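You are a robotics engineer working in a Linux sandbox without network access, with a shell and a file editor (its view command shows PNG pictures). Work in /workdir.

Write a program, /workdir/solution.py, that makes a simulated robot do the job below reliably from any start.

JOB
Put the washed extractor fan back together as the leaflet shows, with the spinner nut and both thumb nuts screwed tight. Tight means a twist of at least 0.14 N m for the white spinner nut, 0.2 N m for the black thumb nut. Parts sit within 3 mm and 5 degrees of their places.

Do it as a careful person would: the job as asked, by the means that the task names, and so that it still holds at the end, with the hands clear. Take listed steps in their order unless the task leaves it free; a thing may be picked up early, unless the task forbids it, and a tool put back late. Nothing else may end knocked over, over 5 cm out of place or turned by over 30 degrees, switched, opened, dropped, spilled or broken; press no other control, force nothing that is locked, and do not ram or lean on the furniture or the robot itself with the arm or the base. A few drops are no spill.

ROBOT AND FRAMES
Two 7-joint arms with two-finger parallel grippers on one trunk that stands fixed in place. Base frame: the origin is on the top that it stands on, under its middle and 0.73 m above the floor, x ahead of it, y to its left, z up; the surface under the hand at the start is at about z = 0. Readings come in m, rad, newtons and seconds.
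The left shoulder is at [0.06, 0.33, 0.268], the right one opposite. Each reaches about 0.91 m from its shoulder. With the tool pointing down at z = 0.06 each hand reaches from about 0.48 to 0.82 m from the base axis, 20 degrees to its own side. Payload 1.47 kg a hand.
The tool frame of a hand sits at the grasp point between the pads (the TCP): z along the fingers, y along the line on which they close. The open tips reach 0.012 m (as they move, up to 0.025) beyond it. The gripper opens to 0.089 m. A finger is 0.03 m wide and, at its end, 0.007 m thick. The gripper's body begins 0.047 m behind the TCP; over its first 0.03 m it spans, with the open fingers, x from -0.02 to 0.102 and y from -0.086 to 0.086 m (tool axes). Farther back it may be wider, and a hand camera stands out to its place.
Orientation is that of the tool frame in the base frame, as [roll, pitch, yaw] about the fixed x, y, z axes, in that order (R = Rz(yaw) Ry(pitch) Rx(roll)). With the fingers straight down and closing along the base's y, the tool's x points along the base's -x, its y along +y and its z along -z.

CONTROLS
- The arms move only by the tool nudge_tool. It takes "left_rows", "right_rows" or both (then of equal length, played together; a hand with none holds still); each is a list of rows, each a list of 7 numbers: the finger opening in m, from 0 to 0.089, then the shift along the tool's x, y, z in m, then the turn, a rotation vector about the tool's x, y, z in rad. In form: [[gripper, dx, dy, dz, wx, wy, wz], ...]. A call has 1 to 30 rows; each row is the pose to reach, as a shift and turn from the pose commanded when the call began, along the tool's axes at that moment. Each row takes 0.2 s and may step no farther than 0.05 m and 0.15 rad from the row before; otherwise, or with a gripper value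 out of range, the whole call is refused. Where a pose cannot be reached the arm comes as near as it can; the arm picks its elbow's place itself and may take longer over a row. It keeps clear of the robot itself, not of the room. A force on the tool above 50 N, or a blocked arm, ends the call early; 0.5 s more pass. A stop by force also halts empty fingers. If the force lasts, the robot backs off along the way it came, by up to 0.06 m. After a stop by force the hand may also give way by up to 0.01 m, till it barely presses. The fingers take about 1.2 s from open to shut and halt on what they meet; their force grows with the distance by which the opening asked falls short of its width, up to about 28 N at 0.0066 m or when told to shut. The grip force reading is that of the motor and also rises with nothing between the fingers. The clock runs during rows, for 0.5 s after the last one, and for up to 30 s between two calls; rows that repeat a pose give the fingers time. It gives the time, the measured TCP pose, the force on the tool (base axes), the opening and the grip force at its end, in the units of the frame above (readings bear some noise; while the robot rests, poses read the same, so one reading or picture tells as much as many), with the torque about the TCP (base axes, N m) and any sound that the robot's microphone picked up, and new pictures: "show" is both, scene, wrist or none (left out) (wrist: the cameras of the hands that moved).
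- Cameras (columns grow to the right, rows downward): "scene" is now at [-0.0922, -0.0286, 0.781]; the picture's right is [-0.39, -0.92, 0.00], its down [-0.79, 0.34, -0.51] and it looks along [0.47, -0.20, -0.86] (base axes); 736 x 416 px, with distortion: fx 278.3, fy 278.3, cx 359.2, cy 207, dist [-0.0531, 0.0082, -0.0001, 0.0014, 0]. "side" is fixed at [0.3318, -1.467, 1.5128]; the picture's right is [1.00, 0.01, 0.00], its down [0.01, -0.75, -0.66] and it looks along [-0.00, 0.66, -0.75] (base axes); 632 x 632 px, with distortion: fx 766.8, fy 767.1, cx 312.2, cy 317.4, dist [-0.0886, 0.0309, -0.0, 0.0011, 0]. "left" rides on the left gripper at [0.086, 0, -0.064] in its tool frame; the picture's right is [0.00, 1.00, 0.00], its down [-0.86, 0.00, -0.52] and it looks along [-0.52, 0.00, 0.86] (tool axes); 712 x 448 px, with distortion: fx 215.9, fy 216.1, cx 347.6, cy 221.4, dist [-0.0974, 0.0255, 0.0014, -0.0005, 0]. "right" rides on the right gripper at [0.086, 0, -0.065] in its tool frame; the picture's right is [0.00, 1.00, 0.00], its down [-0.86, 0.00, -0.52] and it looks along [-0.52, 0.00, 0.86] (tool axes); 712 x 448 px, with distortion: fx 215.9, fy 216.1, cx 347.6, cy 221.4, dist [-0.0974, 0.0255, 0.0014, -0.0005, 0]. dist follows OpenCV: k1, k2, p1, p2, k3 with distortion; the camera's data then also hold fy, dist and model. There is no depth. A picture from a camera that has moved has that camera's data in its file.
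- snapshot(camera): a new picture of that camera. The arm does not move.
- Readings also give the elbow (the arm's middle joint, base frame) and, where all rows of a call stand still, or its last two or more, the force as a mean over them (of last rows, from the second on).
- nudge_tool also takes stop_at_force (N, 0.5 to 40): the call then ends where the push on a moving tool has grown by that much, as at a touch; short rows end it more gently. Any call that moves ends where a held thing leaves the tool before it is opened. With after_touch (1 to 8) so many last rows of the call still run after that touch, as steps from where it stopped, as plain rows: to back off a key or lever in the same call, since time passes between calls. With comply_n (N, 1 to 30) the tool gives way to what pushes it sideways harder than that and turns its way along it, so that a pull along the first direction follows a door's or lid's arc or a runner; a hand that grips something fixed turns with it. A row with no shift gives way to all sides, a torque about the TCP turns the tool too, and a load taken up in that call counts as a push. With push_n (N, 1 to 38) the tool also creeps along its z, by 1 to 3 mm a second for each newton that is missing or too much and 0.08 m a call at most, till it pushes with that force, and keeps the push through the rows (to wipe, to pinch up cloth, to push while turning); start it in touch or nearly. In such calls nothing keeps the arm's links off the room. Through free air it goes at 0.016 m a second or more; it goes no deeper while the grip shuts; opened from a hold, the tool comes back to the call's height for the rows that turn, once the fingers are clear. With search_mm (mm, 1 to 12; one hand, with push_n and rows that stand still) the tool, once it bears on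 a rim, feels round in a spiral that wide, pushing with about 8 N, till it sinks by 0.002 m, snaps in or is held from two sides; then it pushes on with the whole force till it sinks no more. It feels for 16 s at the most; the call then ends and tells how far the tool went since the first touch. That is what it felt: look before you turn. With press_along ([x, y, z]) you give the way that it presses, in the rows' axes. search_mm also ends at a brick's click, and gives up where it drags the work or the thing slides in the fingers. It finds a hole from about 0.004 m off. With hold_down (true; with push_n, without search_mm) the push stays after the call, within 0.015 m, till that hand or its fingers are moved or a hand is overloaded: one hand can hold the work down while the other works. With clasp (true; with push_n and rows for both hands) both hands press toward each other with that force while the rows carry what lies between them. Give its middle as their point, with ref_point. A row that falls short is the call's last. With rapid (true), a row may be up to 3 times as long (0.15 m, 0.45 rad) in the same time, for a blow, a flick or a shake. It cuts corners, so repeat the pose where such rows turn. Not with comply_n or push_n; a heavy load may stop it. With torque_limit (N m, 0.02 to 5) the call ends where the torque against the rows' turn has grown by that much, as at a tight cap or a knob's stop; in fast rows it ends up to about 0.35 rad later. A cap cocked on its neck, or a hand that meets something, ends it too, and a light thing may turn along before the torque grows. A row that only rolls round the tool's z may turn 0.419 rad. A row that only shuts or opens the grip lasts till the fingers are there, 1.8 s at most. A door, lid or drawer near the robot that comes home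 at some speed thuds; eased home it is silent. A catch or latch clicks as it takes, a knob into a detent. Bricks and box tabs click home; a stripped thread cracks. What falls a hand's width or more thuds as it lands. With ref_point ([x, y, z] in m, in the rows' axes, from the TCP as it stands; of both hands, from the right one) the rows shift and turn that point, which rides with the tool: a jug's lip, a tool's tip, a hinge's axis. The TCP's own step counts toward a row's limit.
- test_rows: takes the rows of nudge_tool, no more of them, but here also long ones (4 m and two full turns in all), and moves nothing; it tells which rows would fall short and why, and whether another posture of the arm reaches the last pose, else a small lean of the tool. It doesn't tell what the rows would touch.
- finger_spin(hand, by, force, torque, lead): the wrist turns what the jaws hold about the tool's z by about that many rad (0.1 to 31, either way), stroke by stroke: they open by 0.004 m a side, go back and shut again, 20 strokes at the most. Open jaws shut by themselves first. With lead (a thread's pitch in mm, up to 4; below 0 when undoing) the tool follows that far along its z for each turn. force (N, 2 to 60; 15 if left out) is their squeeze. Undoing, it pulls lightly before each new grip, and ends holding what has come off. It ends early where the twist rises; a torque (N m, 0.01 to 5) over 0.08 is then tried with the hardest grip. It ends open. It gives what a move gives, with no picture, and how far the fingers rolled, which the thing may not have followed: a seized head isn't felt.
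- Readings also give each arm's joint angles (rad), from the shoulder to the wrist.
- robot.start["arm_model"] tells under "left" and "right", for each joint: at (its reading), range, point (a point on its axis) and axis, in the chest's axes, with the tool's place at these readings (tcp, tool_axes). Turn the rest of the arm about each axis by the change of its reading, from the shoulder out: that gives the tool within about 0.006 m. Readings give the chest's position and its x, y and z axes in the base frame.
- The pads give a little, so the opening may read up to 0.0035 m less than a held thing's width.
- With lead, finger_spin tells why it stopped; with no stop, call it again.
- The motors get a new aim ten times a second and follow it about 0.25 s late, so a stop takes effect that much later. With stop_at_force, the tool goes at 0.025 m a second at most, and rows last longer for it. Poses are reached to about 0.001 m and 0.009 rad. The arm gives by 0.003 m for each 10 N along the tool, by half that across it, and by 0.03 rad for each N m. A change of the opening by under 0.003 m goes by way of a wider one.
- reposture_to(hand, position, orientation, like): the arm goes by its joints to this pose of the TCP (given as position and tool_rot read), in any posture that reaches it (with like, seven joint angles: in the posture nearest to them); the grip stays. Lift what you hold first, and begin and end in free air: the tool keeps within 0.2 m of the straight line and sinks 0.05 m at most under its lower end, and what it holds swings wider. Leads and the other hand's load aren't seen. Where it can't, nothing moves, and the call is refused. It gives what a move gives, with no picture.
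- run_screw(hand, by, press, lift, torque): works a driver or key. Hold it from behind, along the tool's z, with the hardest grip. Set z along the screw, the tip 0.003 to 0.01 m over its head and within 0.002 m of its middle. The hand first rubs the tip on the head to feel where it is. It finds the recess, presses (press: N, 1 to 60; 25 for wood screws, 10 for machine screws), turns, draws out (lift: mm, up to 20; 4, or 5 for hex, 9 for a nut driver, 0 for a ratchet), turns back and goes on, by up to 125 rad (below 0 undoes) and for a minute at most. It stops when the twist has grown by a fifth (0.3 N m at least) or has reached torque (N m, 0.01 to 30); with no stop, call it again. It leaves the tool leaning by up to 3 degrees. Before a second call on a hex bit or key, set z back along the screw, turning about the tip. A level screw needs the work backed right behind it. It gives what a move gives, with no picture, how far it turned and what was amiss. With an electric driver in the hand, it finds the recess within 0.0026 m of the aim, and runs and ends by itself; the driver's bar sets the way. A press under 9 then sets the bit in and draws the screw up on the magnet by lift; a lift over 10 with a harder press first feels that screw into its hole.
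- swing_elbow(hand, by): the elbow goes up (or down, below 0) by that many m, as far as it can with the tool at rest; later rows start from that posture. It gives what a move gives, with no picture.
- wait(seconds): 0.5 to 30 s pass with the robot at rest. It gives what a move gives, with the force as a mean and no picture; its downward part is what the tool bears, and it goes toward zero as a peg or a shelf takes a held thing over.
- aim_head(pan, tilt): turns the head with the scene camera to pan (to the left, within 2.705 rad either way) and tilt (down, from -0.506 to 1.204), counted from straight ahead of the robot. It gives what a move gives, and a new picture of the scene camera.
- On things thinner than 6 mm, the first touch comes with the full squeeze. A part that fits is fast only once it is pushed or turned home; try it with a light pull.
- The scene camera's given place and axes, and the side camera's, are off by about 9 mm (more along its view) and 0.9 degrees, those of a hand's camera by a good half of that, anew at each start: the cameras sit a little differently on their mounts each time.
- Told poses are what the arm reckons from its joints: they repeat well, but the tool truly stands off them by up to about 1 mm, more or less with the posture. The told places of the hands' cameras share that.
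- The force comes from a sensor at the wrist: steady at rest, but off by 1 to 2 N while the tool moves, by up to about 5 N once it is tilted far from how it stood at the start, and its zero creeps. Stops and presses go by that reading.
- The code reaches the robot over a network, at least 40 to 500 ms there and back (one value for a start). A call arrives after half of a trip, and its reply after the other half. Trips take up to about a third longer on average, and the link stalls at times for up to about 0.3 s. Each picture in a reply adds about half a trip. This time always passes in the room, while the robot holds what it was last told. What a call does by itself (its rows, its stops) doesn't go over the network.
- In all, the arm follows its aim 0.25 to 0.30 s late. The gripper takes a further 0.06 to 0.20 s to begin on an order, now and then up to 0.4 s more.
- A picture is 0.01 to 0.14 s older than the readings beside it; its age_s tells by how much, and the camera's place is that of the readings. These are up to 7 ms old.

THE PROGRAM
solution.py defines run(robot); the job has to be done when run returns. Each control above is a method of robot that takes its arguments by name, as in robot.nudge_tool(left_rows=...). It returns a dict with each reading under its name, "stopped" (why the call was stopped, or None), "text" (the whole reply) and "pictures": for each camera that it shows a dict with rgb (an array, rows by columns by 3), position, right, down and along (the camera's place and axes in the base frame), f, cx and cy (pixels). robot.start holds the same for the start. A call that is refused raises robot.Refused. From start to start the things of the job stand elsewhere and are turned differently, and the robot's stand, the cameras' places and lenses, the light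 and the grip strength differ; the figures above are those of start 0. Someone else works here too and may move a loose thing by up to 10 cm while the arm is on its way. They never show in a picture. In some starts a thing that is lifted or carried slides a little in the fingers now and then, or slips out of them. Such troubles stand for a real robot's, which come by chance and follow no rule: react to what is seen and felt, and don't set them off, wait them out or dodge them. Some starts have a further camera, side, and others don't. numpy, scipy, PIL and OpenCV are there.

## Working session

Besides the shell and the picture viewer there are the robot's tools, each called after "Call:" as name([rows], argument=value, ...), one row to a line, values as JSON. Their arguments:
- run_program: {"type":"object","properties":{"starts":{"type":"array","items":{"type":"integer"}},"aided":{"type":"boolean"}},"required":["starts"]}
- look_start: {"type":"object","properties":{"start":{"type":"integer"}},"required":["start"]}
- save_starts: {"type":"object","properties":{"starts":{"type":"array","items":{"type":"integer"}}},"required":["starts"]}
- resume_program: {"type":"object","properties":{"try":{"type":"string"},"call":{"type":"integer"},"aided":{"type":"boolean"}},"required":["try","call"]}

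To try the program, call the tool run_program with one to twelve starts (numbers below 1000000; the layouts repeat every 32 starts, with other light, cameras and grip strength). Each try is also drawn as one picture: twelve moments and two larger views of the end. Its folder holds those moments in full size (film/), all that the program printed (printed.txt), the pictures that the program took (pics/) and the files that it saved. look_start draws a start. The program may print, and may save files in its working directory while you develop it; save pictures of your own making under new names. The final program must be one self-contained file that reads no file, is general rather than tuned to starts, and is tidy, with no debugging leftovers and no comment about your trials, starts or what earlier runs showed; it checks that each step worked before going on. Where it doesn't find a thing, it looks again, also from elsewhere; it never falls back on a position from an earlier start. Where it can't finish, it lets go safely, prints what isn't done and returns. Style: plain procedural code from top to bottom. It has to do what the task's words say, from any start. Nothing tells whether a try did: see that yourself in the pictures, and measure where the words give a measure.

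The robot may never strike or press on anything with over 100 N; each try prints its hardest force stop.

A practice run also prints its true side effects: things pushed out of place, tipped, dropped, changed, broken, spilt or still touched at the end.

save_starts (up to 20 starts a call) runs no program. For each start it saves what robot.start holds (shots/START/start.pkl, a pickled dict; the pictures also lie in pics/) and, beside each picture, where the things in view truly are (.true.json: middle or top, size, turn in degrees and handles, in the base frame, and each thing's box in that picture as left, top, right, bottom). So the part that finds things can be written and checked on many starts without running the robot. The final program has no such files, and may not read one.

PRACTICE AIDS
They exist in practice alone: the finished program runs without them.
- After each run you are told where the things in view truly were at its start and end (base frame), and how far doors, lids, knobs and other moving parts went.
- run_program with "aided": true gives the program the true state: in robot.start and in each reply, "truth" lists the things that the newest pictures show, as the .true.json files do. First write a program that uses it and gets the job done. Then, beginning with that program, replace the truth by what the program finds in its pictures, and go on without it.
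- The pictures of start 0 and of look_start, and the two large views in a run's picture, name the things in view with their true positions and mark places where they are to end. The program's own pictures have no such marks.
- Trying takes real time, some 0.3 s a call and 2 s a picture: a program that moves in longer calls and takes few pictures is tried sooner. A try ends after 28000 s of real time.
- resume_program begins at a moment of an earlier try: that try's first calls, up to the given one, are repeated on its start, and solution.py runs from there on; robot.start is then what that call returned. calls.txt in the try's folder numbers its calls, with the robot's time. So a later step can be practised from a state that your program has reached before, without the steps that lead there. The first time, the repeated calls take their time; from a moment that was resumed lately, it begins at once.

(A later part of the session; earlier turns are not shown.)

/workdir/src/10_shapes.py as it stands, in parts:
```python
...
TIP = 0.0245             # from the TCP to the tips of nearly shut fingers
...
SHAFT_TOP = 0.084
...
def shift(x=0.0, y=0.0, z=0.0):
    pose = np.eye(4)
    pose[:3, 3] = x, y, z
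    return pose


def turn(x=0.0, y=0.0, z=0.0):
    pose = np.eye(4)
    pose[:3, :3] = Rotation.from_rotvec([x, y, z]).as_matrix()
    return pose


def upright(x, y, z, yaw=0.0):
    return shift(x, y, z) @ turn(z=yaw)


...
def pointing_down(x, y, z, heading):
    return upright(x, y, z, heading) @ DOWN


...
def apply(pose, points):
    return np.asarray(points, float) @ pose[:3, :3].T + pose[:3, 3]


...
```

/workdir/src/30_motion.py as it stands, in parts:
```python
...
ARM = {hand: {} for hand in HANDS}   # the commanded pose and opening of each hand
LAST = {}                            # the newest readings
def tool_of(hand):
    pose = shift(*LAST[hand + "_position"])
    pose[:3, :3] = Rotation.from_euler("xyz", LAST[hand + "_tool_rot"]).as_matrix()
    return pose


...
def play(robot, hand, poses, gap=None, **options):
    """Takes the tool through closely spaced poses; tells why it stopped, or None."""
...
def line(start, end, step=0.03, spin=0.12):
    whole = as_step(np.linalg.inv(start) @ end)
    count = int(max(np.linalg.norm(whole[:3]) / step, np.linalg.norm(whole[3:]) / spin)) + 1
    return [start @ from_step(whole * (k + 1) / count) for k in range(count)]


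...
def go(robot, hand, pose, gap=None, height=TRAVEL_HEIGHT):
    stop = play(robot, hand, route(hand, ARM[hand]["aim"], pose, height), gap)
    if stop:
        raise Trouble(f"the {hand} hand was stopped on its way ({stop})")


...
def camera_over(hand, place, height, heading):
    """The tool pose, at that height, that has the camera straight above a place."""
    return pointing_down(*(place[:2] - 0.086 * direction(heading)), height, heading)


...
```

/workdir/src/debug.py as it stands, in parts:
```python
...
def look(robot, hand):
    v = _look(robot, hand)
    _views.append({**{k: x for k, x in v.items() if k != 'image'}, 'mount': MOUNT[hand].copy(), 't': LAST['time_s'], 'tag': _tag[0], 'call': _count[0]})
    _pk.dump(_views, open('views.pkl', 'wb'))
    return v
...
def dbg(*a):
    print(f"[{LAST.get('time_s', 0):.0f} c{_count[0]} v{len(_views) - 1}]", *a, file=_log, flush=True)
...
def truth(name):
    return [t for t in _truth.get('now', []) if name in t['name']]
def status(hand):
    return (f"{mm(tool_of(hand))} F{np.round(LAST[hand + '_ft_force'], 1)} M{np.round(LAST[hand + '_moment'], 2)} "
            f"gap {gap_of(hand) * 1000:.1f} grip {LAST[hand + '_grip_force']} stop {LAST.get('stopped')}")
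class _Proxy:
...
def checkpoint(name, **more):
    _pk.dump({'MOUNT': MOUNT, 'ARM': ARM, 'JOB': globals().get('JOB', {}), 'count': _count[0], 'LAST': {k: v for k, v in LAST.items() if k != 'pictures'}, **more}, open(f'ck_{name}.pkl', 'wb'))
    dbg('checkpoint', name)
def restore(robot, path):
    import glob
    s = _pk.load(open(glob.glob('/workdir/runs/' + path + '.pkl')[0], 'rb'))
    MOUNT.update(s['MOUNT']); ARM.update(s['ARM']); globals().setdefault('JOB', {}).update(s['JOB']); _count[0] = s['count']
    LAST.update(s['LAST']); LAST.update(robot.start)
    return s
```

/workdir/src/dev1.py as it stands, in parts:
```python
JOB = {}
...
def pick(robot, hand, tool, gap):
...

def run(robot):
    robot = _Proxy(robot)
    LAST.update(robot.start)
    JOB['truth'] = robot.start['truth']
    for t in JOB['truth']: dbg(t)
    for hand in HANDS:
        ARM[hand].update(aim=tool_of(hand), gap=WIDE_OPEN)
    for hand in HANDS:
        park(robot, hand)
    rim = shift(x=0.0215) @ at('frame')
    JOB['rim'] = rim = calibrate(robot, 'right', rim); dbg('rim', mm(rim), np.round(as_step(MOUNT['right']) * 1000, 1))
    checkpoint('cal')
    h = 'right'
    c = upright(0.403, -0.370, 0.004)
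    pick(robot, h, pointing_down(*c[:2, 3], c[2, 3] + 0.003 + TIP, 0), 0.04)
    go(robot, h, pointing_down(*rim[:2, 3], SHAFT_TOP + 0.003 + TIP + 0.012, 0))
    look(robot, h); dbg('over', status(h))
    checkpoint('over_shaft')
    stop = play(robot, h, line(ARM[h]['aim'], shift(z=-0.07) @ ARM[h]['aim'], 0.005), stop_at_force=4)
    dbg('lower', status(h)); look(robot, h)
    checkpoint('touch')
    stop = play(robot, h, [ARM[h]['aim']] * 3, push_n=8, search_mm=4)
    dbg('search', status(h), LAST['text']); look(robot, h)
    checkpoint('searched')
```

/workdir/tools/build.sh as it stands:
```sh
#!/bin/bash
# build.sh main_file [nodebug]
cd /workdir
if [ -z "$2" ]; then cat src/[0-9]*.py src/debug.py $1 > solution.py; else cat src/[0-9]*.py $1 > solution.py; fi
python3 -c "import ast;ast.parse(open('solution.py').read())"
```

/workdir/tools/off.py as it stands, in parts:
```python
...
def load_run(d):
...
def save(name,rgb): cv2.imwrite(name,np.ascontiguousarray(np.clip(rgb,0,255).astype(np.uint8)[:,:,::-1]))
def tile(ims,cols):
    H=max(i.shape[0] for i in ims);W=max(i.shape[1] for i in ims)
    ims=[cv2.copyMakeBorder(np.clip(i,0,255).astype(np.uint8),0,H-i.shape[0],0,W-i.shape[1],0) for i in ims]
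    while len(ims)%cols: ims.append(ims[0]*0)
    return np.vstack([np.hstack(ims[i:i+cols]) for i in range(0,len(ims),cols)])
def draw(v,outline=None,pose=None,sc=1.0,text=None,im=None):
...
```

View /workdir/v/a.png

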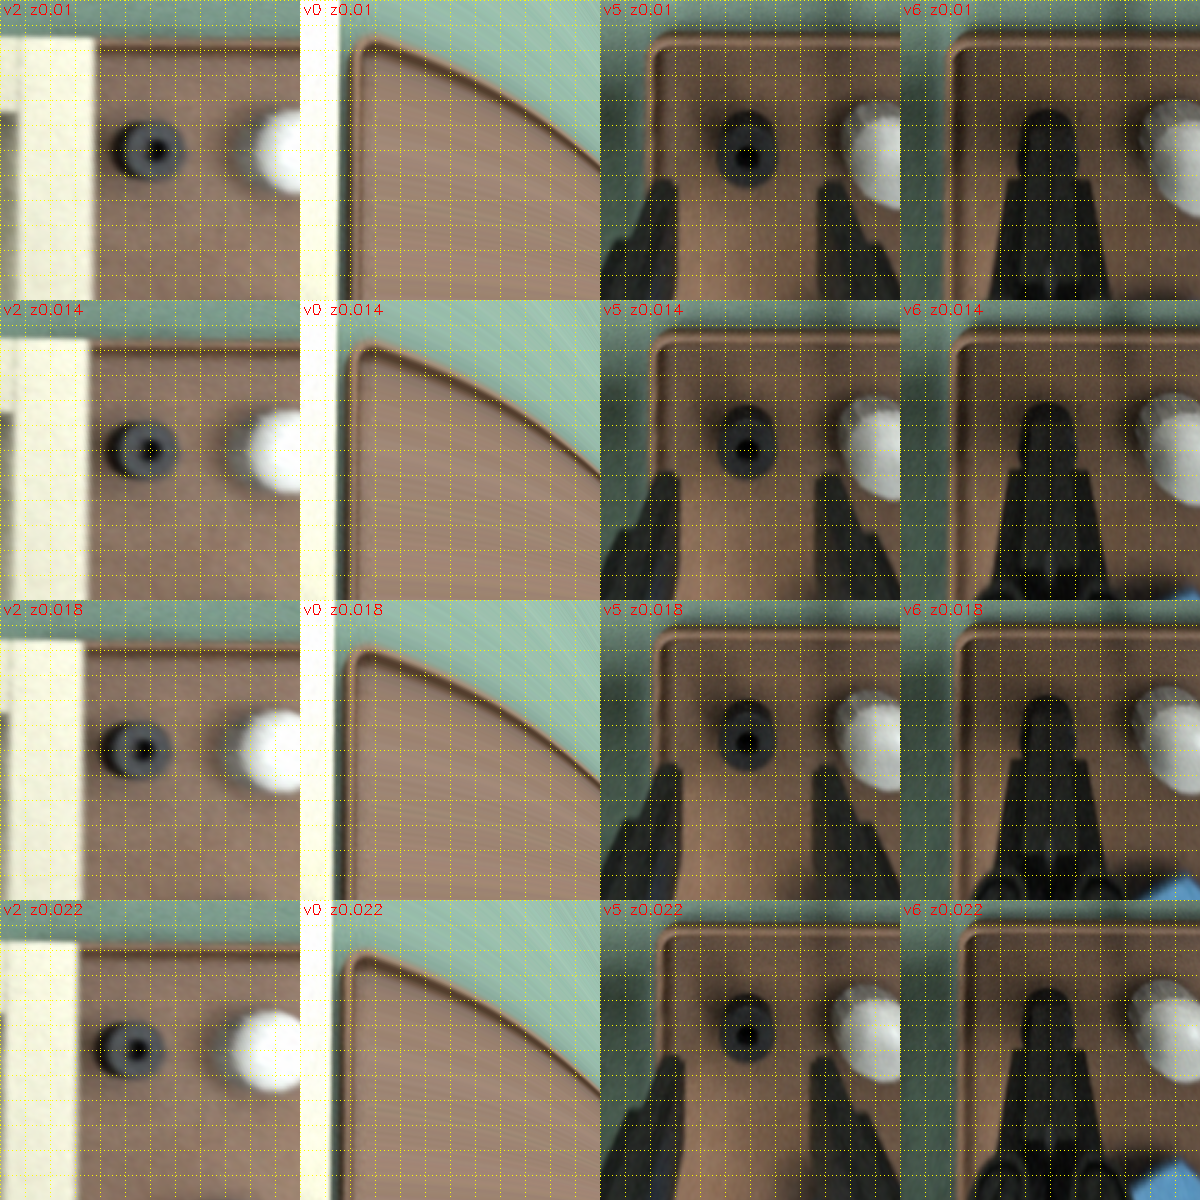

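```bash
cd /workdir && sed -i 's/^SHAFT_TOP = .*/SHAFT_TOP = 0.077/' src/10_shapes.py && python3 - <<'E'
s=open('src/dev1.py').read()
i=s.index('def run(robot)')
open('src/devlib.py','w').write(s[:i])
E
cat > src/dev2.py <<'E'
def run(robot):
    robot = _Proxy(robot)
    restore(robot, '008_start3/ck_cal')
    rim = JOB['rim']; h = 'right'
    c = upright(0.403, -0.370, 0.004)
    pick(robot, h, pointing_down(*c[:2, 3], c[2, 3] + 0.003 + TIP, -1.57), 0.04)
    go(robot, h, pointing_down(*rim[:2, 3], SHAFT_TOP + 0.003 + TIP + 0.012, 0))
    look(robot, h); dbg('over', status(h))
    checkpoint('over_shaft')
    stop = play(robot, h, line(ARM[h]['aim'], shift(z=-0.07) @ ARM[h]['aim'], 0.005), stop_at_force=4)
    dbg('lower', status(h)); look(robot, h)
    checkpoint('touch')
    if tool_of(h)[2, 3] > 0.095:
        stop = play(robot, h, [ARM[h]['aim']] * 3, push_n=8, search_mm=4)
        dbg('search', status(h), LAST['text'].split('\n')[-4]); look(robot, h)
    checkpoint('searched')
    play(robot, h, [ARM[h]['aim']], 0.036)
    play(robot, h, line(ARM[h]['aim'], shift(z=0.07) @ ARM[h]['aim'], 0.02))
    look(robot, h); dbg(truth('collar'), truth('frame'))
    checkpoint('collar')
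    c = upright(0.263, -0.415, 0.004)
    tool = pointing_down(*c[:2, 3], 0.030 - 0.012 + TIP, 0)
    go(robot, h, shift(z=0.035) @ tool, 0.048)
    look(robot, h)
    stop = play(robot, h, line(ARM[h]['aim'], tool, 0.003), stop_at_force=2)
    dbg('down', status(h))
    look(robot, h)
    checkpoint('prop_down')
E
cat src/devlib.py src/dev2.py > src/_m.py; tools/build.sh src/_m.py; sed -i "s/stop {LAST.get('stopped')}/stop {str(LAST.get('stopped'))[:60]}/" src/debug.py; tools/build.sh src/_m.py
```

```text
(no output)
```

Call:
resume_program(try="008_start3", call=13, aided=true)

```text
start 3: the program ran to its end; ended at 55 s after 18 calls; force stops 0; side effects: none; picture: runs/009_start3/film.png
truly, at the start (base frame, m): extractor fan frame middle [0.307, -0.2, 0.057], turned -90.0 degrees; black shaft collar middle [0.403, -0.37, 0.01], turned -90.0 degrees; blue propeller middle [0.266, -0.415, 0.017], turned -90.0 degrees; orange oil trap middle [0.404, -0.585, 0.019], turned -111.0 degrees; white front panel middle [0.308, 0.054, 0.015], turned -90.0 degrees; cream louvre slat middle [0.202, -0.59, 0.014], turned -90.0 degrees; cream louvre slat middle [0.224, -0.59, 0.014], turned -90.0 degrees; cream louvre slat middle [0.246, -0.59, 0.014], turned -90.0 degrees; cream louvre slat middle [0.268, -0.59, 0.014], turned -90.0 degrees; cream louvre slat middle [0.29, -0.59, 0.014], turned -90.0 degrees; cream louvre slat middle [0.312, -0.59, 0.014], turned -90.0 degrees; cream louvre slat middle [0.334, -0.59, 0.014], turned -90.0 degrees; silver clamp bar middle [0.308, 0.259, 0.02], turned -90.0 degrees; silver clamp bar middle [0.308, 0.203, 0.02], turned -90.0 degrees; white spinner nut middle [0.403, -0.425, 0.014], turned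 -90.0 degrees; black thumb nut middle [0.498, -0.537, 0.008], turned 79.0 degrees
truly, at the end (base frame, m): extractor fan frame middle [0.308, -0.2, 0.057], turned -90.0 degrees; black shaft collar middle [0.329, -0.2, 0.034], turned 24.0 degrees; blue propeller middle [0.266, -0.415, 0.017], turned -90.0 degrees; orange oil trap middle [0.404, -0.585, 0.019], turned -111.0 degrees; white front panel middle [0.308, 0.054, 0.015], turned -90.0 degrees; cream louvre slat middle [0.202, -0.59, 0.014], turned -90.0 degrees; cream louvre slat middle [0.224, -0.59, 0.014], turned -90.0 degrees; cream louvre slat middle [0.246, -0.59, 0.014], turned -90.0 degrees; cream louvre slat middle [0.268, -0.59, 0.014], turned -90.0 degrees; cream louvre slat middle [0.29, -0.59, 0.014], turned -90.0 degrees; cream louvre slat middle [0.312, -0.59, 0.014], turned -90.0 degrees; cream louvre slat middle [0.334, -0.59, 0.014], turned -90.0 degrees; silver clamp bar middle [0.308, 0.259, 0.02], turned -90.0 degrees; silver clamp bar middle [0.308, 0.203, 0.02], turned -90.0 degrees; white spinner nut middle [0.403, -0.425, 0.014], turned -90.0 degrees; black thumb nut middle [0.498, -0.537, 0.008], turned 79.0 degrees
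```

```bash
cd /workdir && cat > tools/show.py <<'E'
import sys
exec(open('/workdir/tools/off.py').read())
run=sys.argv[1]; V=load_run(run)
idx=eval(sys.argv[2]) if len(sys.argv)>2 and sys.argv[2]!='-' else range(len(V))
sc=float(sys.argv[3]) if len(sys.argv)>3 else 1.0
cols=int(sys.argv[4]) if len(sys.argv)>4 else 2
crop=eval(sys.argv[5]) if len(sys.argv)>5 else None
ims=[]
for i in idx:
    v=dict(V[i])
    if crop: v['rgb']=v['rgb'][crop[1]:crop[3],crop[0]:crop[2]]
    ims.append(draw(v,sc=sc,text=f"{i} {v['tag']}"))
save('/workdir/v/a.png',tile(ims,cols))
E
cut -c1-260 runs/009_start3/log.txt; python3 tools/show.py 009_start3 - 1.5 3 '(200,120,500,360)'
```

```text
[35 c17 v0] down None [ 403.1 -370.    31.7  -90.2] F[ 0.1 -0.1  0.1] M[ 0.01  0.02 -0.01] gap 39.2 grip 0.1 stop None
[37 c18 v0] shut [ 403.1 -370.    31.8  -90.2] F[ 0.1 -0.1  0.2] M[ 0.    0.02 -0.01] gap 24.1 grip 27.6 stop None
[38 c20 v1] up [ 402.8 -369.4   72.   -90.2] F[ 0.1 -0.1  0.1] M[ 0.01  0.03 -0.01] gap 24.1 grip 27.5 stop None
[43 c22 v2] over [ 329.4 -199.1  116.1    0.1] F[ 0.2 -0.1  0. ] M[0.02 0.03 0.01] gap 23.1 grip 28.4 stop None
[43 c22 v2] checkpoint over_shaft
[45 c23 v2] lower [ 329.7 -199.    93.     0. ] F[0.1 0.  0. ] M[0.   0.03 0.  ] gap 23.1 grip 27.9 stop stopped in row 7 (right hand): the force on the tool changed
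[45 c24 v3] checkpoint touch
[45 c24 v3] checkpoint searched
[48 c27 v4] [{'name': 'black shaft collar', 'centre': [0.329, -0.2, 0.034], 'size': [0.024, 0.024, 0.012], 'yaw': 24.0, 'tilt': 0, 'foot_top_z': [0.028, 0.04]}] [{'name': 'extractor fan frame', 'centre': [0.308, -0.2, 0.057], 'size': [0.216, 0.259, 0.114], 'ya
[48 c27 v4] checkpoint collar
[55 c30 v5] down [ 262.5 -415.3   42.4    0. ] F[0.2 0.  0.1] M[0.01 0.04 0.  ] gap 48.3 grip 0.1 stop None
[55 c31 v6] checkpoint prop_down
```

View /workdir/v/a.png

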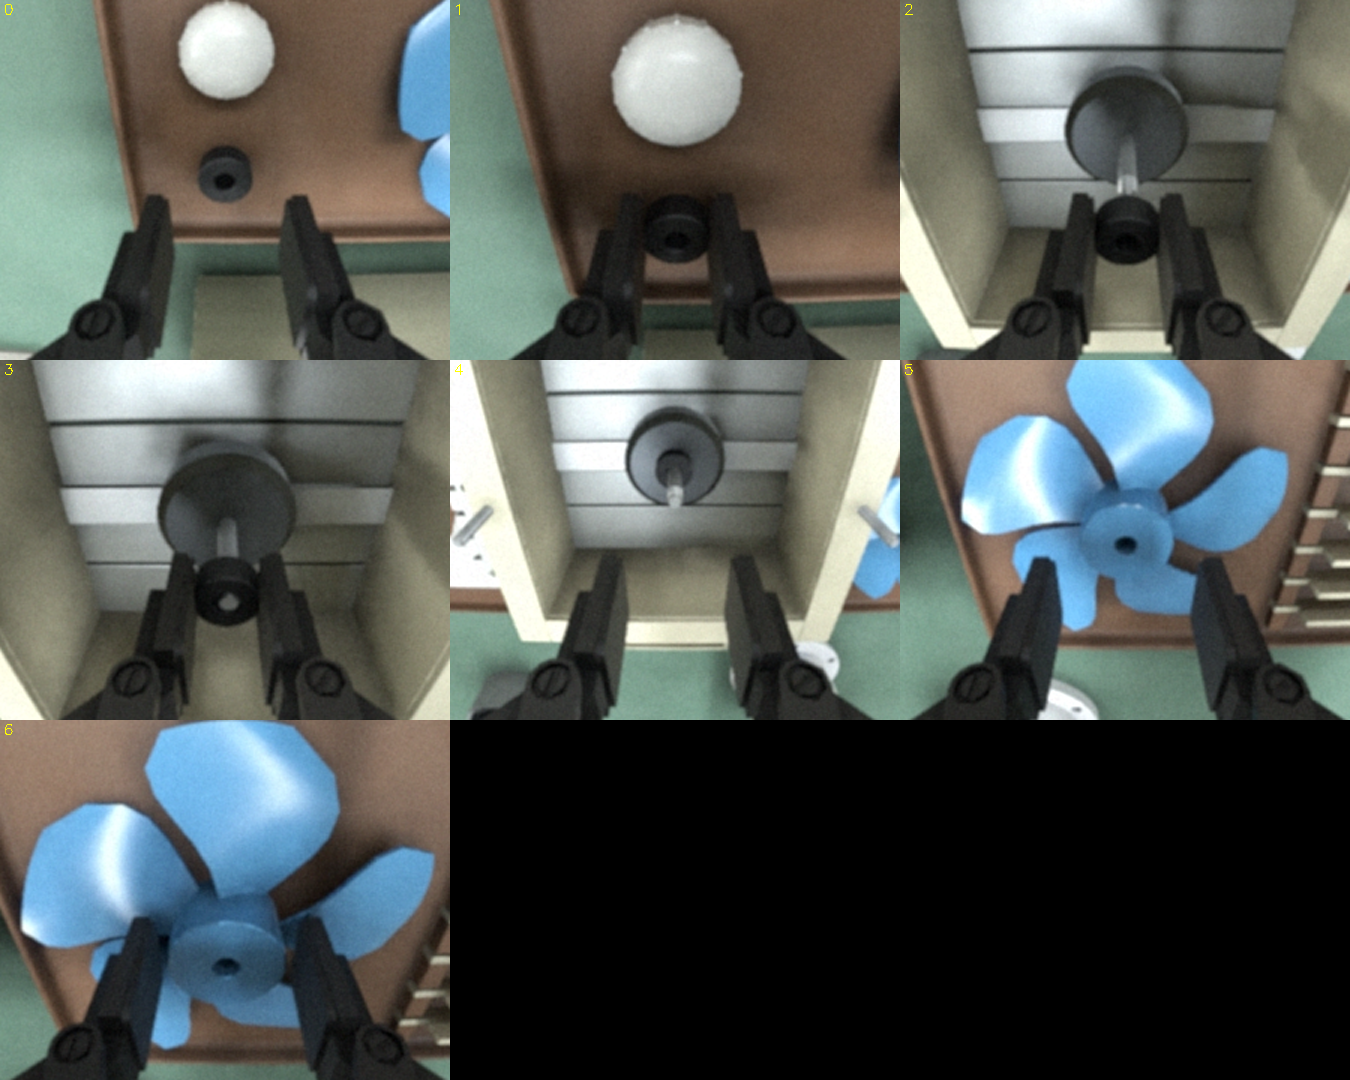

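```bash
cd /workdir && cat > tools/dev.sh <<'E'
#!/bin/bash
cd /workdir; cat src/devlib.py $1 > /tmp/_m.py; tools/build.sh /tmp/_m.py
E
chmod +x tools/dev.sh; rm -f src/_m.py; cat > src/dev2.py <<'E'
def went(): return [l for l in LAST['text'].split('\n') if 'went' in l or 'sound' in l or 'roll' in l or 'stop' in l or 'twist' in l]
def run(robot):
    robot = _Proxy(robot)
    restore(robot, '009_start3/ck_prop_down')
    rim = JOB['rim']; h = 'right'
    play(robot, h, [ARM[h]['aim']], 0.0)
    dbg('shut', status(h))
    look(robot, h)
    go(robot, h, pointing_down(*rim[:2, 3], SHAFT_TOP + 0.014 + TIP + 0.012, 0))
    look(robot, h); dbg('over', status(h), truth('prop'))
    checkpoint('over_shaft')
    stop = play(robot, h, line(ARM[h]['aim'], shift(z=-0.06) @ ARM[h]['aim'], 0.005), stop_at_force=4)
    dbg('lower', status(h)); look(robot, h)
    for k in range(3):
        if tool_of(h)[2, 3] < 0.040 + 0.014 + TIP + 0.003: break
        stop = play(robot, h, [ARM[h]['aim']] * 3, push_n=8, search_mm=3)
        ARM[h]['aim'] = tool_of(h)
        dbg('search', status(h), went()); look(robot, h)
    play(robot, h, [ARM[h]['aim']], 0.05)
    play(robot, h, line(ARM[h]['aim'], shift(z=0.07) @ ARM[h]['aim'], 0.02))
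    look(robot, h); dbg(truth('prop'), truth('frame'))
    checkpoint('prop')
    c = upright(0.403, -0.425, 0.004)
    pick(robot, h, pointing_down(*c[:2, 3], c[2, 3] + 0.003 + TIP, -1.57), 0.046)
    go(robot, h, pointing_down(*rim[:2, 3], SHAFT_TOP + 0.003 + TIP + 0.012, 0))
    look(robot, h); dbg('over', status(h), truth('spinner'))
    checkpoint('spin_over')
    stop = play(robot, h, line(ARM[h]['aim'], shift(z=-0.03) @ ARM[h]['aim'], 0.003), stop_at_force=3)
    dbg('lower', status(h), went()); look(robot, h); dbg(truth('spinner'))
    checkpoint('spin_touch')
E
tools/dev.sh src/dev2.py
```

```text
(no output)
```

Call:
resume_program(try="009_start3", call=31, aided=true)

```text
start 3: the program ran to its end; ended at 87 s after 21 calls; force stops 0; side effects: xf spinner is still touched; picture: runs/010_start3/film.png
truly, at the start (base frame, m): extractor fan frame middle [0.307, -0.2, 0.057], turned -90.0 degrees; black shaft collar middle [0.403, -0.37, 0.01], turned -90.0 degrees; blue propeller middle [0.266, -0.415, 0.017], turned -90.0 degrees; orange oil trap middle [0.404, -0.585, 0.019], turned -111.0 degrees; white front panel middle [0.308, 0.054, 0.015], turned -90.0 degrees; cream louvre slat middle [0.202, -0.59, 0.014], turned -90.0 degrees; cream louvre slat middle [0.224, -0.59, 0.014], turned -90.0 degrees; cream louvre slat middle [0.246, -0.59, 0.014], turned -90.0 degrees; cream louvre slat middle [0.268, -0.59, 0.014], turned -90.0 degrees; cream louvre slat middle [0.29, -0.59, 0.014], turned -90.0 degrees; cream louvre slat middle [0.312, -0.59, 0.014], turned -90.0 degrees; cream louvre slat middle [0.334, -0.59, 0.014], turned -90.0 degrees; silver clamp bar middle [0.308, 0.259, 0.02], turned -90.0 degrees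; silver clamp bar middle [0.308, 0.203, 0.02], turned -90.0 degrees; white spinner nut middle [0.403, -0.425, 0.014], turned -90.0 degrees; black thumb nut middle [0.498, -0.537, 0.008], turned 79.0 degrees
truly, at the end (base frame, m): extractor fan frame middle [0.308, -0.2, 0.057], turned -90.0 degrees; blue propeller middle [0.332, -0.2, 0.053], turned -90.0 degrees; orange oil trap middle [0.404, -0.585, 0.019], turned -111.0 degrees; white front panel middle [0.308, 0.054, 0.015], turned -90.0 degrees; cream louvre slat middle [0.202, -0.59, 0.014], turned -90.0 degrees; cream louvre slat middle [0.224, -0.59, 0.014], turned -90.0 degrees; cream louvre slat middle [0.246, -0.59, 0.014], turned -90.0 degrees; cream louvre slat middle [0.268, -0.59, 0.014], turned -90.0 degrees; cream louvre slat middle [0.29, -0.59, 0.014], turned -90.0 degrees; cream louvre slat middle [0.312, -0.59, 0.014], turned -90.0 degrees; cream louvre slat middle [0.334, -0.59, 0.014], turned -90.0 degrees; silver clamp bar middle [0.308, 0.259, 0.02], turned -90.0 degrees; silver clamp bar middle [0.308, 0.203, 0.02], turned -90.0 degrees; white spinner nut middle [0.33, -0.2, 0.086], turned 10.0 degrees; extractor fan leaflet middle [0.569, 0.025, 0.133], turned -91.0 degrees; brown panel tray middle [0.308, 0.11, 0.007], turned -90.0 degrees
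```

```bash
cd /workdir && cut -c1-330 runs/010_start3/log.txt; python3 tools/show.py 010_start3 - 1.5 3 '(200,120,500,360)'
```

```text
[57 c32 v-1] shut [ 263.1 -415.2   43.     0. ] F[0.1 0.1 0.3] M[0.   0.01 0.  ] gap 39.9 grip 27.1 stop None
[60 c35 v1] over [ 329.5 -199.2  128.1    0. ] F[ 0.   0.  -0.3] M[0. 0. 0.] gap 39.9 grip 26.9 stop None [{'name': 'blue propeller', 'centre': [0.332, -0.2, 0.102], 'size': [0.148, 0.143, 0.026], 'yaw': -90.0, 'tilt': 0, 'foot_top_z': [0.088, 0.115]}]
[60 c35 v1] checkpoint over_shaft
[62 c36 v1] lower [ 330.1 -199.4  115.8    0. ] F[-0.6 -0.2 -0.2] M[-0.02  0.05  0.  ] gap 39.9 grip 27.1 stop stopped in row 5 (right hand): the force on the tool changed
[66 c38 v2] search [ 328.5 -199.6   79.1    0. ] F[-0.2 -0.2  0.6] M[-0.01  0.01  0.  ] gap 39.9 grip 26.5 stop stopped in row 3 (right hand): it sank and bears again, or i ['the right tool went since the first touch: [-0.0012, -0.0002, -0.0358]', 'stopped in row 3 (right hand): it sank and bears again, or is held from two sides
[69 c42 v4] [{'name': 'blue propeller', 'centre': [0.332, -0.2, 0.053], 'size': [0.148, 0.143, 0.026], 'yaw': -90.0, 'tilt': 0, 'foot_top_z': [0.04, 0.066]}] [{'name': 'extractor fan frame', 'centre': [0.308, -0.2, 0.057], 'size': [0.216, 0.259, 0.114], 'yaw': -90.0, 'tilt': 0, 'foot_top_z': [0.0, 0.114]}]
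[69 c42 v4] checkpoint prop
[76 c45 v5] down None [ 402.5 -424.7   30.8  -90.2] F[0. 0. 0.] M[0.   0.   0.01] gap 45.8 grip 0.0 stop None
[78 c46 v5] shut [ 402.7 -424.8   31.   -90.2] F[0.  0.  0.2] M[0.01 0.   0.01] gap 31.8 grip 28.5 stop None
[80 c48 v6] up [ 402.6 -424.6   71.7  -90.2] F[ 0.1 -0.1 -0.3] M[0.02 0.02 0.01] gap 31.8 grip 27.9 stop None
[84 c50 v7] over [ 329.5 -199.2  115.3    0. ] F[ 0.  -0.2 -0.1] M[0.03 0.02 0.01] gap 31.5 grip 27.7 stop None [{'name': 'white spinner nut', 'centre': [0.33, -0.2, 0.099], 'size': [0.032, 0.032, 0.02], 'yaw': 10.0, 'tilt': 0, 'foot_top_z': [0.089, 0.109]}]
[84 c50 v7] checkpoint spin_over
[86 c51 v7] lower [ 329.5 -199.6  102.2   -0.1] F[-1.  -0.8 -0.2] M[0.01 0.05 0.01] gap 31.5 grip 28.2 stop stopped in row 7 (right hand): the force on the tool changed ["stopped in row 7 (right hand): the force on the tool changed by as much as was asked; the commanded pose now lies on the row's line, as far along as the tool g
[86 c52 v8] [{'name': 'white spinner nut', 'centre': [0.33, -0.2, 0.086], 'size': [0.032, 0.032, 0.02], 'yaw': 10.0, 'tilt': 0, 'foot_top_z': [0.076, 0.096]}]
[86 c52 v8] checkpoint spin_touch
```

View /workdir/v/a.png

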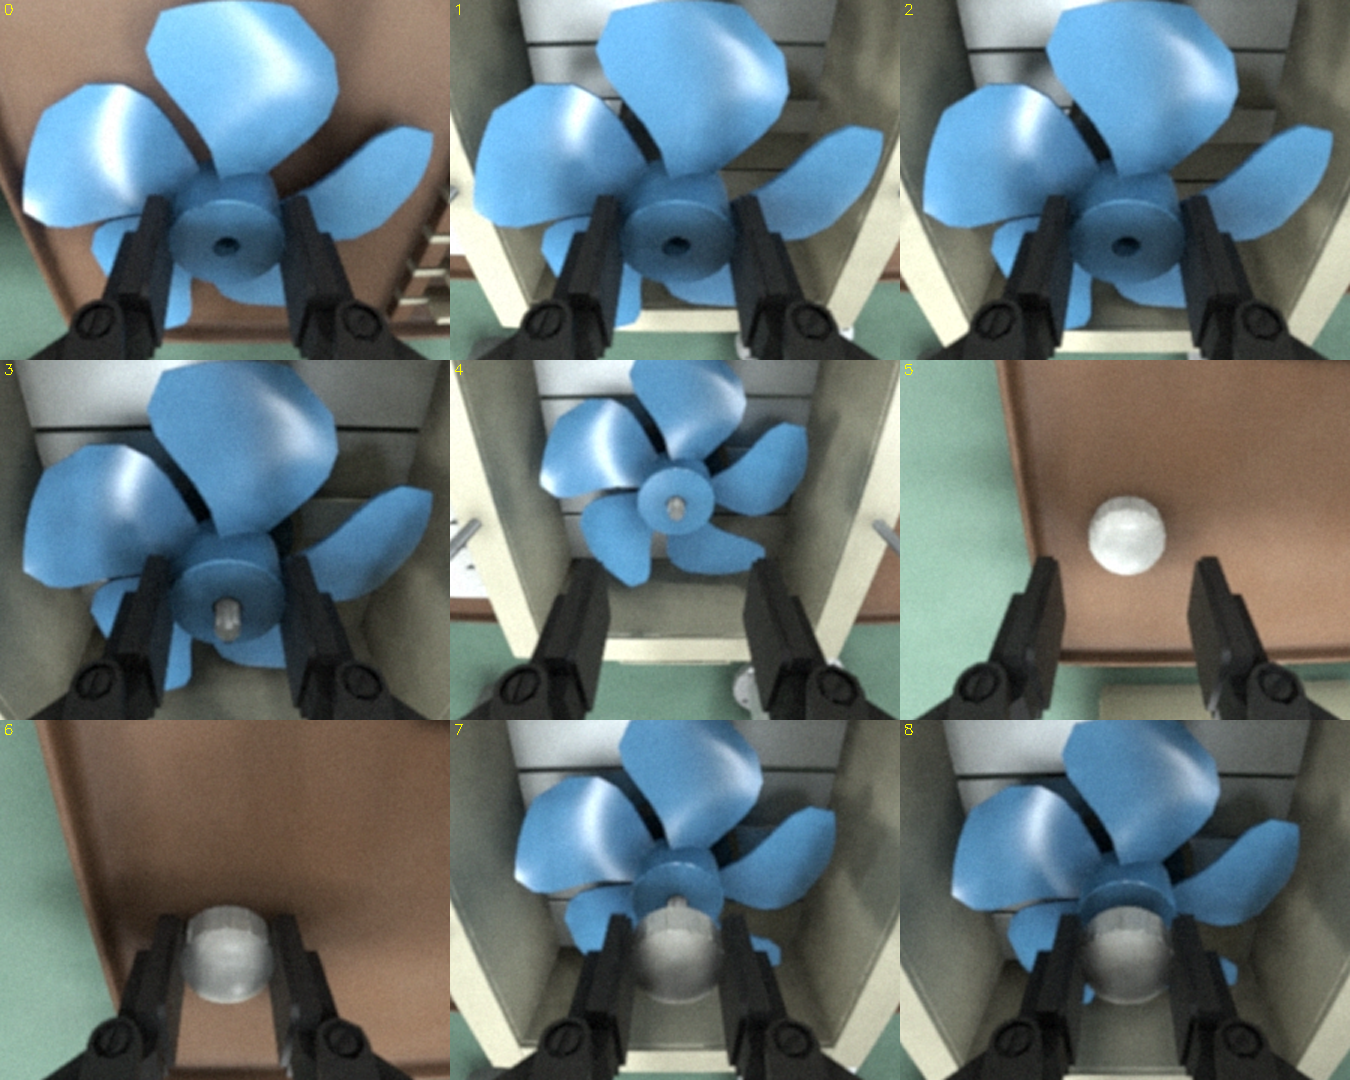

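```bash
cd /workdir && cat >> src/devlib.py <<'E'
def went():
    skip = ('time_s', 'left_', 'right_', 'chest', 'head pan', 'right joints', 'left joints')
    return ' | '.join(l for l in LAST['text'].split('\n') if not l.startswith(skip))
def tr(name):
    return [(t['centre'], t['foot_top_z'], t['yaw'], t['tilt']) for t in truth(name)]
E
cat > src/dev2.py <<'E'
def run(robot):
    robot = _Proxy(robot)
    restore(robot, '010_start3/ck_spin_touch')
    rim = JOB['rim']; h = 'right'
    stop = play(robot, h, [ARM[h]['aim']] * 3, push_n=6, search_mm=2.5)
    ARM[h]['aim'] = tool_of(h)
    dbg('search', status(h), went()); look(robot, h); dbg(tr('spinner'), tr('frame'))
    checkpoint('spin_search')
    for k in range(3):
        play(robot, h, [ARM[h]['aim'] @ turn(z=-0.3 * (i + 1)) for i in range(6)], push_n=4, torque_limit=0.1)
        ARM[h]['aim'] = tool_of(h)
        dbg('ccw', status(h), went()); look(robot, h); dbg(tr('spinner'), tr('prop'))
        if k == 0: break
    for k in range(2):
        play(robot, h, [ARM[h]['aim'] @ turn(z=0.3 * (i + 1)) for i in range(6)], push_n=4, torque_limit=0.1)
        ARM[h]['aim'] = tool_of(h)
        dbg('cw', status(h), went()); look(robot, h); dbg(tr('spinner'), tr('prop'))
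E
tools/dev.sh src/dev2.py
```

```text
(no output)
```

Call:
resume_program(try="010_start3", call=52, aided=true)

```text
start 3: the program ran to its end; ended at 100 s after 8 calls; force stops 0; side effects: xf spinner is still touched; picture: runs/011_start3/film.png
truly, at the start (base frame, m): extractor fan frame middle [0.307, -0.2, 0.057], turned -90.0 degrees; black shaft collar middle [0.403, -0.37, 0.01], turned -90.0 degrees; blue propeller middle [0.266, -0.415, 0.017], turned -90.0 degrees; orange oil trap middle [0.404, -0.585, 0.019], turned -111.0 degrees; white front panel middle [0.308, 0.054, 0.015], turned -90.0 degrees; cream louvre slat middle [0.202, -0.59, 0.014], turned -90.0 degrees; cream louvre slat middle [0.224, -0.59, 0.014], turned -90.0 degrees; cream louvre slat middle [0.246, -0.59, 0.014], turned -90.0 degrees; cream louvre slat middle [0.268, -0.59, 0.014], turned -90.0 degrees; cream louvre slat middle [0.29, -0.59, 0.014], turned -90.0 degrees; cream louvre slat middle [0.312, -0.59, 0.014], turned -90.0 degrees; cream louvre slat middle [0.334, -0.59, 0.014], turned -90.0 degrees; silver clamp bar middle [0.308, 0.259, 0.02], turned -90.0 degrees; silver clamp bar middle [0.308, 0.203, 0.02], turned -90.0 degrees; white spinner nut middle [0.403, -0.425, 0.014], turned -90.0 degrees; black thumb nut middle [0.498, -0.537, 0.008], turned 79.0 degrees
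truly, at the end (base frame, m): extractor fan frame middle [0.307, -0.2, 0.057], turned -90.0 degrees; blue propeller middle [0.331, -0.2, 0.053], turned -90.0 degrees; orange oil trap middle [0.404, -0.585, 0.019], turned -111.0 degrees; white front panel middle [0.308, 0.054, 0.015], turned -90.0 degrees; cream louvre slat middle [0.202, -0.59, 0.014], turned -90.0 degrees; cream louvre slat middle [0.224, -0.59, 0.014], turned -90.0 degrees; cream louvre slat middle [0.246, -0.59, 0.014], turned -90.0 degrees; cream louvre slat middle [0.268, -0.59, 0.014], turned -90.0 degrees; cream louvre slat middle [0.29, -0.59, 0.014], turned -90.0 degrees; cream louvre slat middle [0.312, -0.59, 0.014], turned -90.0 degrees; cream louvre slat middle [0.334, -0.59, 0.014], turned -90.0 degrees; silver clamp bar middle [0.308, 0.259, 0.02], turned -90.0 degrees; silver clamp bar middle [0.308, 0.203, 0.02], turned -90.0 degrees; white spinner nut middle [0.329, -0.2, 0.083], turned 140.0 degrees; black thumb nut middle [0.498, -0.537, 0.008], turned 79.0 degrees; black thumb nut middle [0.487, -0.619, 0.008], turned -153.0 degrees
```

```bash
cd /workdir && cut -c1-430 runs/011_start3/log.txt; cat runs/011_start3/printed.txt
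```

```text
[93 c53 v-1] search [ 328.7 -199.9  100.6   -0.6] F[0.5 0.3 0.3] M[0.03 0.03 0.01] gap 31.8 grip 28.1 stop stopped in row 3 (right hand): it sank and bears again, or i the right tool went since the first touch: [-0.0004, -0.0001, -0.0001] | stopped in row 3 (right hand): it sank and bears again, or is held from two sides; the commanded pose is now the measured one
[93 c54 v0] [([0.329, -0.2, 0.084], [0.074, 0.094], 0.0, 0)] [([0.308, -0.2, 0.057], [0.0, 0.114], -90.0, 0)]
[93 c54 v0] checkpoint spin_search
[94 c55 v0] ccw [ 329.4 -199.8   99.9    6.5] F[ 1.   0.  -0.6] M[-0.04 -0.03 -0.03] gap 31.5 grip 27.8 stop stopped in row 2 (right hand): the torque grew by the amount stopped in row 2 (right hand): the torque grew by the amount asked; the commanded pose is now the measured one
[94 c56 v1] [([0.329, -0.2, 0.084], [0.074, 0.094], -13.0, 0)] [([0.332, -0.2, 0.053], [0.04, 0.066], -90.0, 0)]
[97 c57 v1] cw [ 329.  -200.2   99.4  -97. ] F[-1.  -0.2  3.5] M[0.05 0.22 0.03] gap 31.5 grip 28.0 stop None 
[97 c58 v2] [([0.329, -0.2, 0.084], [0.073, 0.094], -117.0, 0)] [([0.332, -0.2, 0.053], [0.04, 0.066], -90.0, 0)]
[99 c59 v2] cw [ 328.1 -199.7   99.2  159.8] F[-4.8  1.3  7.1] M[0.09 0.13 0.03] gap 31.5 grip 27.5 stop None 
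[99 c60 v3] [([0.329, -0.2, 0.083], [0.073, 0.093], 140.0, 0)] [([0.331, -0.2, 0.053], [0.04, 0.066], -90.0, 0)]
```

```bash
cd /workdir && cat > src/dev2.py <<'E'
def run(robot):
    robot = _Proxy(robot)
    restore(robot, '011_start3/ck_spin_search')
    rim = JOB['rim']; h = 'right'
    for k in range(4):
        LAST.update(robot.finger_spin(hand=h, by=12.0 if k == 0 else 31.0, force=15, torque=0.2, lead=1.25))
        ARM[h]['aim'] = tool_of(h)
        dbg('spin', status(h), went()); look(robot, h); dbg(tr('spinner'), tr('prop'), tr('frame'))
        checkpoint(f'spin{k}')
        if 'twist' in went(): break
E
tools/dev.sh src/dev2.py
```

```text
(no output)
```

Call:
resume_program(try="011_start3", call=54, aided=true)

```text
start 3: the program ran to its end; ended at 250 s after 6 calls; force stops 0; side effects: none; picture: runs/012_start3/film.png
truly, at the start (base frame, m): extractor fan frame middle [0.307, -0.2, 0.057], turned -90.0 degrees; black shaft collar middle [0.403, -0.37, 0.01], turned -90.0 degrees; blue propeller middle [0.266, -0.415, 0.017], turned -90.0 degrees; orange oil trap middle [0.404, -0.585, 0.019], turned -111.0 degrees; white front panel middle [0.308, 0.054, 0.015], turned -90.0 degrees; cream louvre slat middle [0.202, -0.59, 0.014], turned -90.0 degrees; cream louvre slat middle [0.224, -0.59, 0.014], turned -90.0 degrees; cream louvre slat middle [0.246, -0.59, 0.014], turned -90.0 degrees; cream louvre slat middle [0.268, -0.59, 0.014], turned -90.0 degrees; cream louvre slat middle [0.29, -0.59, 0.014], turned -90.0 degrees; cream louvre slat middle [0.312, -0.59, 0.014], turned -90.0 degrees; cream louvre slat middle [0.334, -0.59, 0.014], turned -90.0 degrees; silver clamp bar middle [0.308, 0.259, 0.02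], turned -90.0 degrees; silver clamp bar middle [0.308, 0.203, 0.02], turned -90.0 degrees; white spinner nut middle [0.403, -0.425, 0.014], turned -90.0 degrees; black thumb nut middle [0.498, -0.537, 0.008], turned 79.0 degrees
truly, at the end (base frame, m): extractor fan frame middle [0.308, -0.2, 0.057], turned -90.0 degrees; blue propeller middle [0.332, -0.2, 0.053], turned -90.0 degrees; white front panel middle [0.308, 0.054, 0.015], turned -90.0 degrees; cream louvre slat middle [0.202, -0.59, 0.014], turned -90.0 degrees; cream louvre slat middle [0.224, -0.59, 0.014], turned -90.0 degrees; cream louvre slat middle [0.246, -0.59, 0.014], turned -90.0 degrees; cream louvre slat middle [0.268, -0.59, 0.014], turned -90.0 degrees; cream louvre slat middle [0.29, -0.59, 0.014], turned -90.0 degrees; silver clamp bar middle [0.308, 0.259, 0.02], turned -90.0 degrees; silver clamp bar middle [0.308, 0.203, 0.02], turned -90.0 degrees; white spinner nut middle [0.329, -0.2, 0.077], turned 2.0 degrees; extractor fan leaflet middle [0.569, 0.025, 0.133], turned -91.0 degrees; brown slat tray middle [0.308, -0.51, 0.007], turned -90.0 degrees; brown panel tray middle [0.308, 0.11, 0.007], turned -90.0 degrees; orange staff t-shirt middle [0.366, 0.444, 0.01], its own corners (two of the hem, then the upper outer ends) [[0.523, 0.489, 0.009], [0.523, 0.396, 0.008], [0.422, 0.345, 0.01], [0.421, 0.544, 0.01]], the middle of its top edge [0.549, 0.444, 0.002], 28% lying open
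```

```bash
cd /workdir && cut -c1-630 runs/012_start3/log.txt; cat runs/012_start3/printed.txt; grep -A26 "^## 55" runs/012_start3/calls_full.txt
```

```text
[136 c55 v-1] spin [ 328.8 -199.7   97.9 -148.9] F[ 0.1 -0.2 -0.1] M[ 0.02  0.02 -0.02] gap 47.9 grip 0.1 stop None fingers rolled: 12.008 | strokes: 5
[136 c56 v0] [([0.329, -0.2, 0.082], [0.072, 0.092], 32.0, 0)] [([0.332, -0.2, 0.053], [0.04, 0.066], -90.0, 0)] [([0.308, -0.2, 0.057], [0.0, 0.114], -90.0, 0)]
[136 c56 v0] checkpoint spin0
[200 c57 v0] spin [ 328.3 -199.5   94.1 -179.3] F[ 0.1 -0.3 -0.2] M[ 0.06  0.01 -0.01] gap 47.9 grip 0.1 stop None fingers rolled: 16.232 | strokes: 6
[200 c58 v1] [([0.329, -0.2, 0.078], [0.068, 0.089], -178.0, 0)] [([0.332, -0.2, 0.053], [0.04, 0.066], -90.0, 0)] [([0.308, -0.2, 0.057], [0.0, 0.114], -90.0, 0)]
[200 c58 v1] checkpoint spin1
[249 c59 v1] spin [ 328.9 -200.3   92.2 -118.5] F[ 0.  -0.1  0. ] M[0.01 0.   0.01] gap 47.9 grip 0.0 stop the twist at the wrist rose to the torque asked for fingers rolled: 8.535 | strokes: 5 | stopped: the twist at the wrist rose to the torque asked for
[249 c60 v2] [([0.329, -0.2, 0.077], [0.066, 0.087], 2.0, 0)] [([0.332, -0.2, 0.053], [0.04, 0.066], -90.0, 0)] [([0.308, -0.2, 0.057], [0.0, 0.114], -90.0, 0)]
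[249 c60 v2] checkpoint spin2
## 55 finger_spin {'hand': 'right', 'by': 12.0, 'force': 15, 'torque': 0.2, 'lead': 1.25} 
 time_s: 136.2
left_position: [0.1385, 0.681, 0.2794]
left_tool_rot: [-3.141, 0.0, 1.351]
left_ft_force: [0.5, -0.1, -0.1]
left_mean force: [0.35, 0.13, -0.07]
left_moment: [0.02, 0.08, 0.01]
left_finger_gap: 0.0889
left_grip_force: 0.1
left_joint angles: [-0.784, -0.459, -0.473, 2.281, -0.211, 1.281, 0.197]
left_elbow: [-0.0189, 0.2852, 0.5508]
right_position: [0.3288, -0.1997, 0.0979]
right_tool_rot: [-3.122, 0.007, -2.599]
right_ft_force: [0.1, -0.2, -0.1]
right_mean force: [0.1, -0.19, -0.07]
right_moment: [0.02, 0.02, -0.02]
right_finger_gap: 0.0479
right_grip_force: 0.1
right_joint angles: [-0.356, -0.539, 0.894, 2.794, 0.574, 0.784, 2.634]
right_elbow: [-0.0399, -0.249, 0.536]
chest position: [-0.0001, -0.0, 0.268]
chest axes: [[1.0, 0.0, 0.0], [0.0, 1.0, 0.0], [0.0, 0.0, 1.0]]
head pan, tilt: [-0.344, 1.042]
fingers rolled: 12.008
strokes: 5
## 56 snapshot {'camera': 'right'} 
 
```

```bash
cd /workdir && cat > src/dev2.py <<'E'
def down(robot, h, by, force=3, step=0.004):
    stop = play(robot, h, line(ARM[h]['aim'], shift(z=-by) @ ARM[h]['aim'], step), stop_at_force=force)
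    dbg('lower', status(h)); return stop
def up(robot, h, by, gap=None):
    if gap is not None: play(robot, h, [ARM[h]['aim']], gap)
    play(robot, h, line(ARM[h]['aim'], shift(z=by) @ ARM[h]['aim'], 0.02))
def run(robot):
    robot = _Proxy(robot)
    restore(robot, '012_start3/ck_spin2')
    rim = JOB['rim']; h = 'right'; ARM[h]['gap'] = 0.048
    for head, dx, dy in ((1.57, 0, 0.0), (1.57, -0.03, 0.03), (3.0, -0.02, 0)):
        go(robot, h, camera_over(h, apply(rim, [-0.134 + dx, dy, 0]), 0.15, head), 0.06); look(robot, h)
    pick(robot, h, pointing_down(0.404, -0.585, 0.034 - 0.008 + TIP, np.radians(-111)), 0.042)
    go(robot, h, rim @ pointing_down(-0.1337, 0, 0.058 + 0.022 + TIP + 0.010, np.pi / 2))
    look(robot, h); dbg('over', status(h), tr('oil'))
    checkpoint('oil_over')
    down(robot, h, 0.04); look(robot, h); dbg(tr('oil'))
    checkpoint('oil_touch')
E
python3 - <<'E'
s=open('/workdir/src/dev2.py').read(); i=s.index('def run(')
open('/workdir/src/devlib.py','a').write(s[:i]); open('/workdir/src/dev2.py','w').write(s[i:])
E
tools/dev.sh src/dev2.py
```

```text
(no output)
```

Call:
resume_program(try="012_start3", call=60, aided=true)

```text
start 3: the program ran to its end; ended at 290 s after 20 calls; force stops 0; side effects: xf cup is still touched; picture: runs/013_start3/film.png
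truly, at the start (base frame, m): extractor fan frame middle [0.307, -0.2, 0.057], turned -90.0 degrees; black shaft collar middle [0.403, -0.37, 0.01], turned -90.0 degrees; blue propeller middle [0.266, -0.415, 0.017], turned -90.0 degrees; orange oil trap middle [0.404, -0.585, 0.019], turned -111.0 degrees; white front panel middle [0.308, 0.054, 0.015], turned -90.0 degrees; cream louvre slat middle [0.202, -0.59, 0.014], turned -90.0 degrees; cream louvre slat middle [0.224, -0.59, 0.014], turned -90.0 degrees; cream louvre slat middle [0.246, -0.59, 0.014], turned -90.0 degrees; cream louvre slat middle [0.268, -0.59, 0.014], turned -90.0 degrees; cream louvre slat middle [0.29, -0.59, 0.014], turned -90.0 degrees; cream louvre slat middle [0.312, -0.59, 0.014], turned -90.0 degrees; cream louvre slat middle [0.334, -0.59, 0.014], turned -90.0 degrees; silver clamp bar middle [0.308, 0.259, 0.02], turned -90.0 degrees; silver clamp bar middle [0.308, 0.203, 0.02], turned -90.0 degrees; white spinner nut middle [0.403, -0.425, 0.014], turned -90.0 degrees; black thumb nut middle [0.498, -0.537, 0.008], turned 79.0 degrees
truly, at the end (base frame, m): extractor fan frame middle [0.308, -0.2, 0.057], turned -90.0 degrees; blue propeller middle [0.332, -0.2, 0.053], turned -90.0 degrees; orange oil trap middle [0.196, -0.199, 0.072], turned 90.0 degrees; white front panel middle [0.308, 0.054, 0.015], turned -90.0 degrees; cream louvre slat middle [0.202, -0.59, 0.014], turned -90.0 degrees; cream louvre slat middle [0.224, -0.59, 0.014], turned -90.0 degrees; cream louvre slat middle [0.246, -0.59, 0.014], turned -90.0 degrees; cream louvre slat middle [0.268, -0.59, 0.014], turned -90.0 degrees; cream louvre slat middle [0.29, -0.59, 0.014], turned -90.0 degrees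; cream louvre slat middle [0.312, -0.59, 0.014], turned -90.0 degrees; cream louvre slat middle [0.334, -0.59, 0.014], turned -90.0 degrees; silver clamp bar middle [0.308, 0.259, 0.02], turned -90.0 degrees; silver clamp bar middle [0.308, 0.203, 0.02], turned -90.0 degrees; white spinner nut middle [0.329, -0.2, 0.077], turned 2.0 degrees; black thumb nut middle [0.498, -0.537, 0.008], turned 79.0 degrees; brown panel tray middle [0.308, 0.11, 0.007], turned -90.0 degrees
```

```bash
cd /workdir && cut -c1-330 runs/013_start3/log.txt; cat runs/013_start3/printed.txt;  python3 tools/show.py 013_start3 - 1.2 3 '(160,0,540,360)'
```

```text
[277 c72 v3] down None [ 404.4 -585.1   50.1 -111. ] F[-0.1 -0.3 -0.1] M[ 0.05 -0.02  0.  ] gap 42.0 grip 0.0 stop None
[278 c73 v3] shut [ 403.9 -584.8   50.8 -111. ] F[-0.1 -0.1  0.2] M[ 0.02  0.   -0.01] gap 28.0 grip 28.5 stop None
[280 c75 v4] up [ 403.8 -585.    91.  -111. ] F[ 0.1 -0.3 -0.2] M[0.04 0.01 0.  ] gap 28.0 grip 27.7 stop None
[288 c78 v5] over [ 195.7 -198.7  113.9   89.8] F[ 0.1 -0.6 -0.2] M[ 0.06 -0.01  0.  ] gap 28.0 grip 28.2 stop None [([0.195, -0.199, 0.078], [0.063, 0.093], 90.0, 0)]
[288 c78 v5] checkpoint oil_over
[290 c79 v5] lower [ 195.8 -198.7  108.    89.8] F[-0.1 -1.2  0.2] M[0.02 0.04 0.02] gap 28.0 grip 28.3 stop stopped in row 4 (right hand): the force on the tool changed
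[290 c80 v6] [([0.196, -0.199, 0.072], [0.057, 0.087], 90.0, 0)]
[290 c80 v6] checkpoint oil_touch
```

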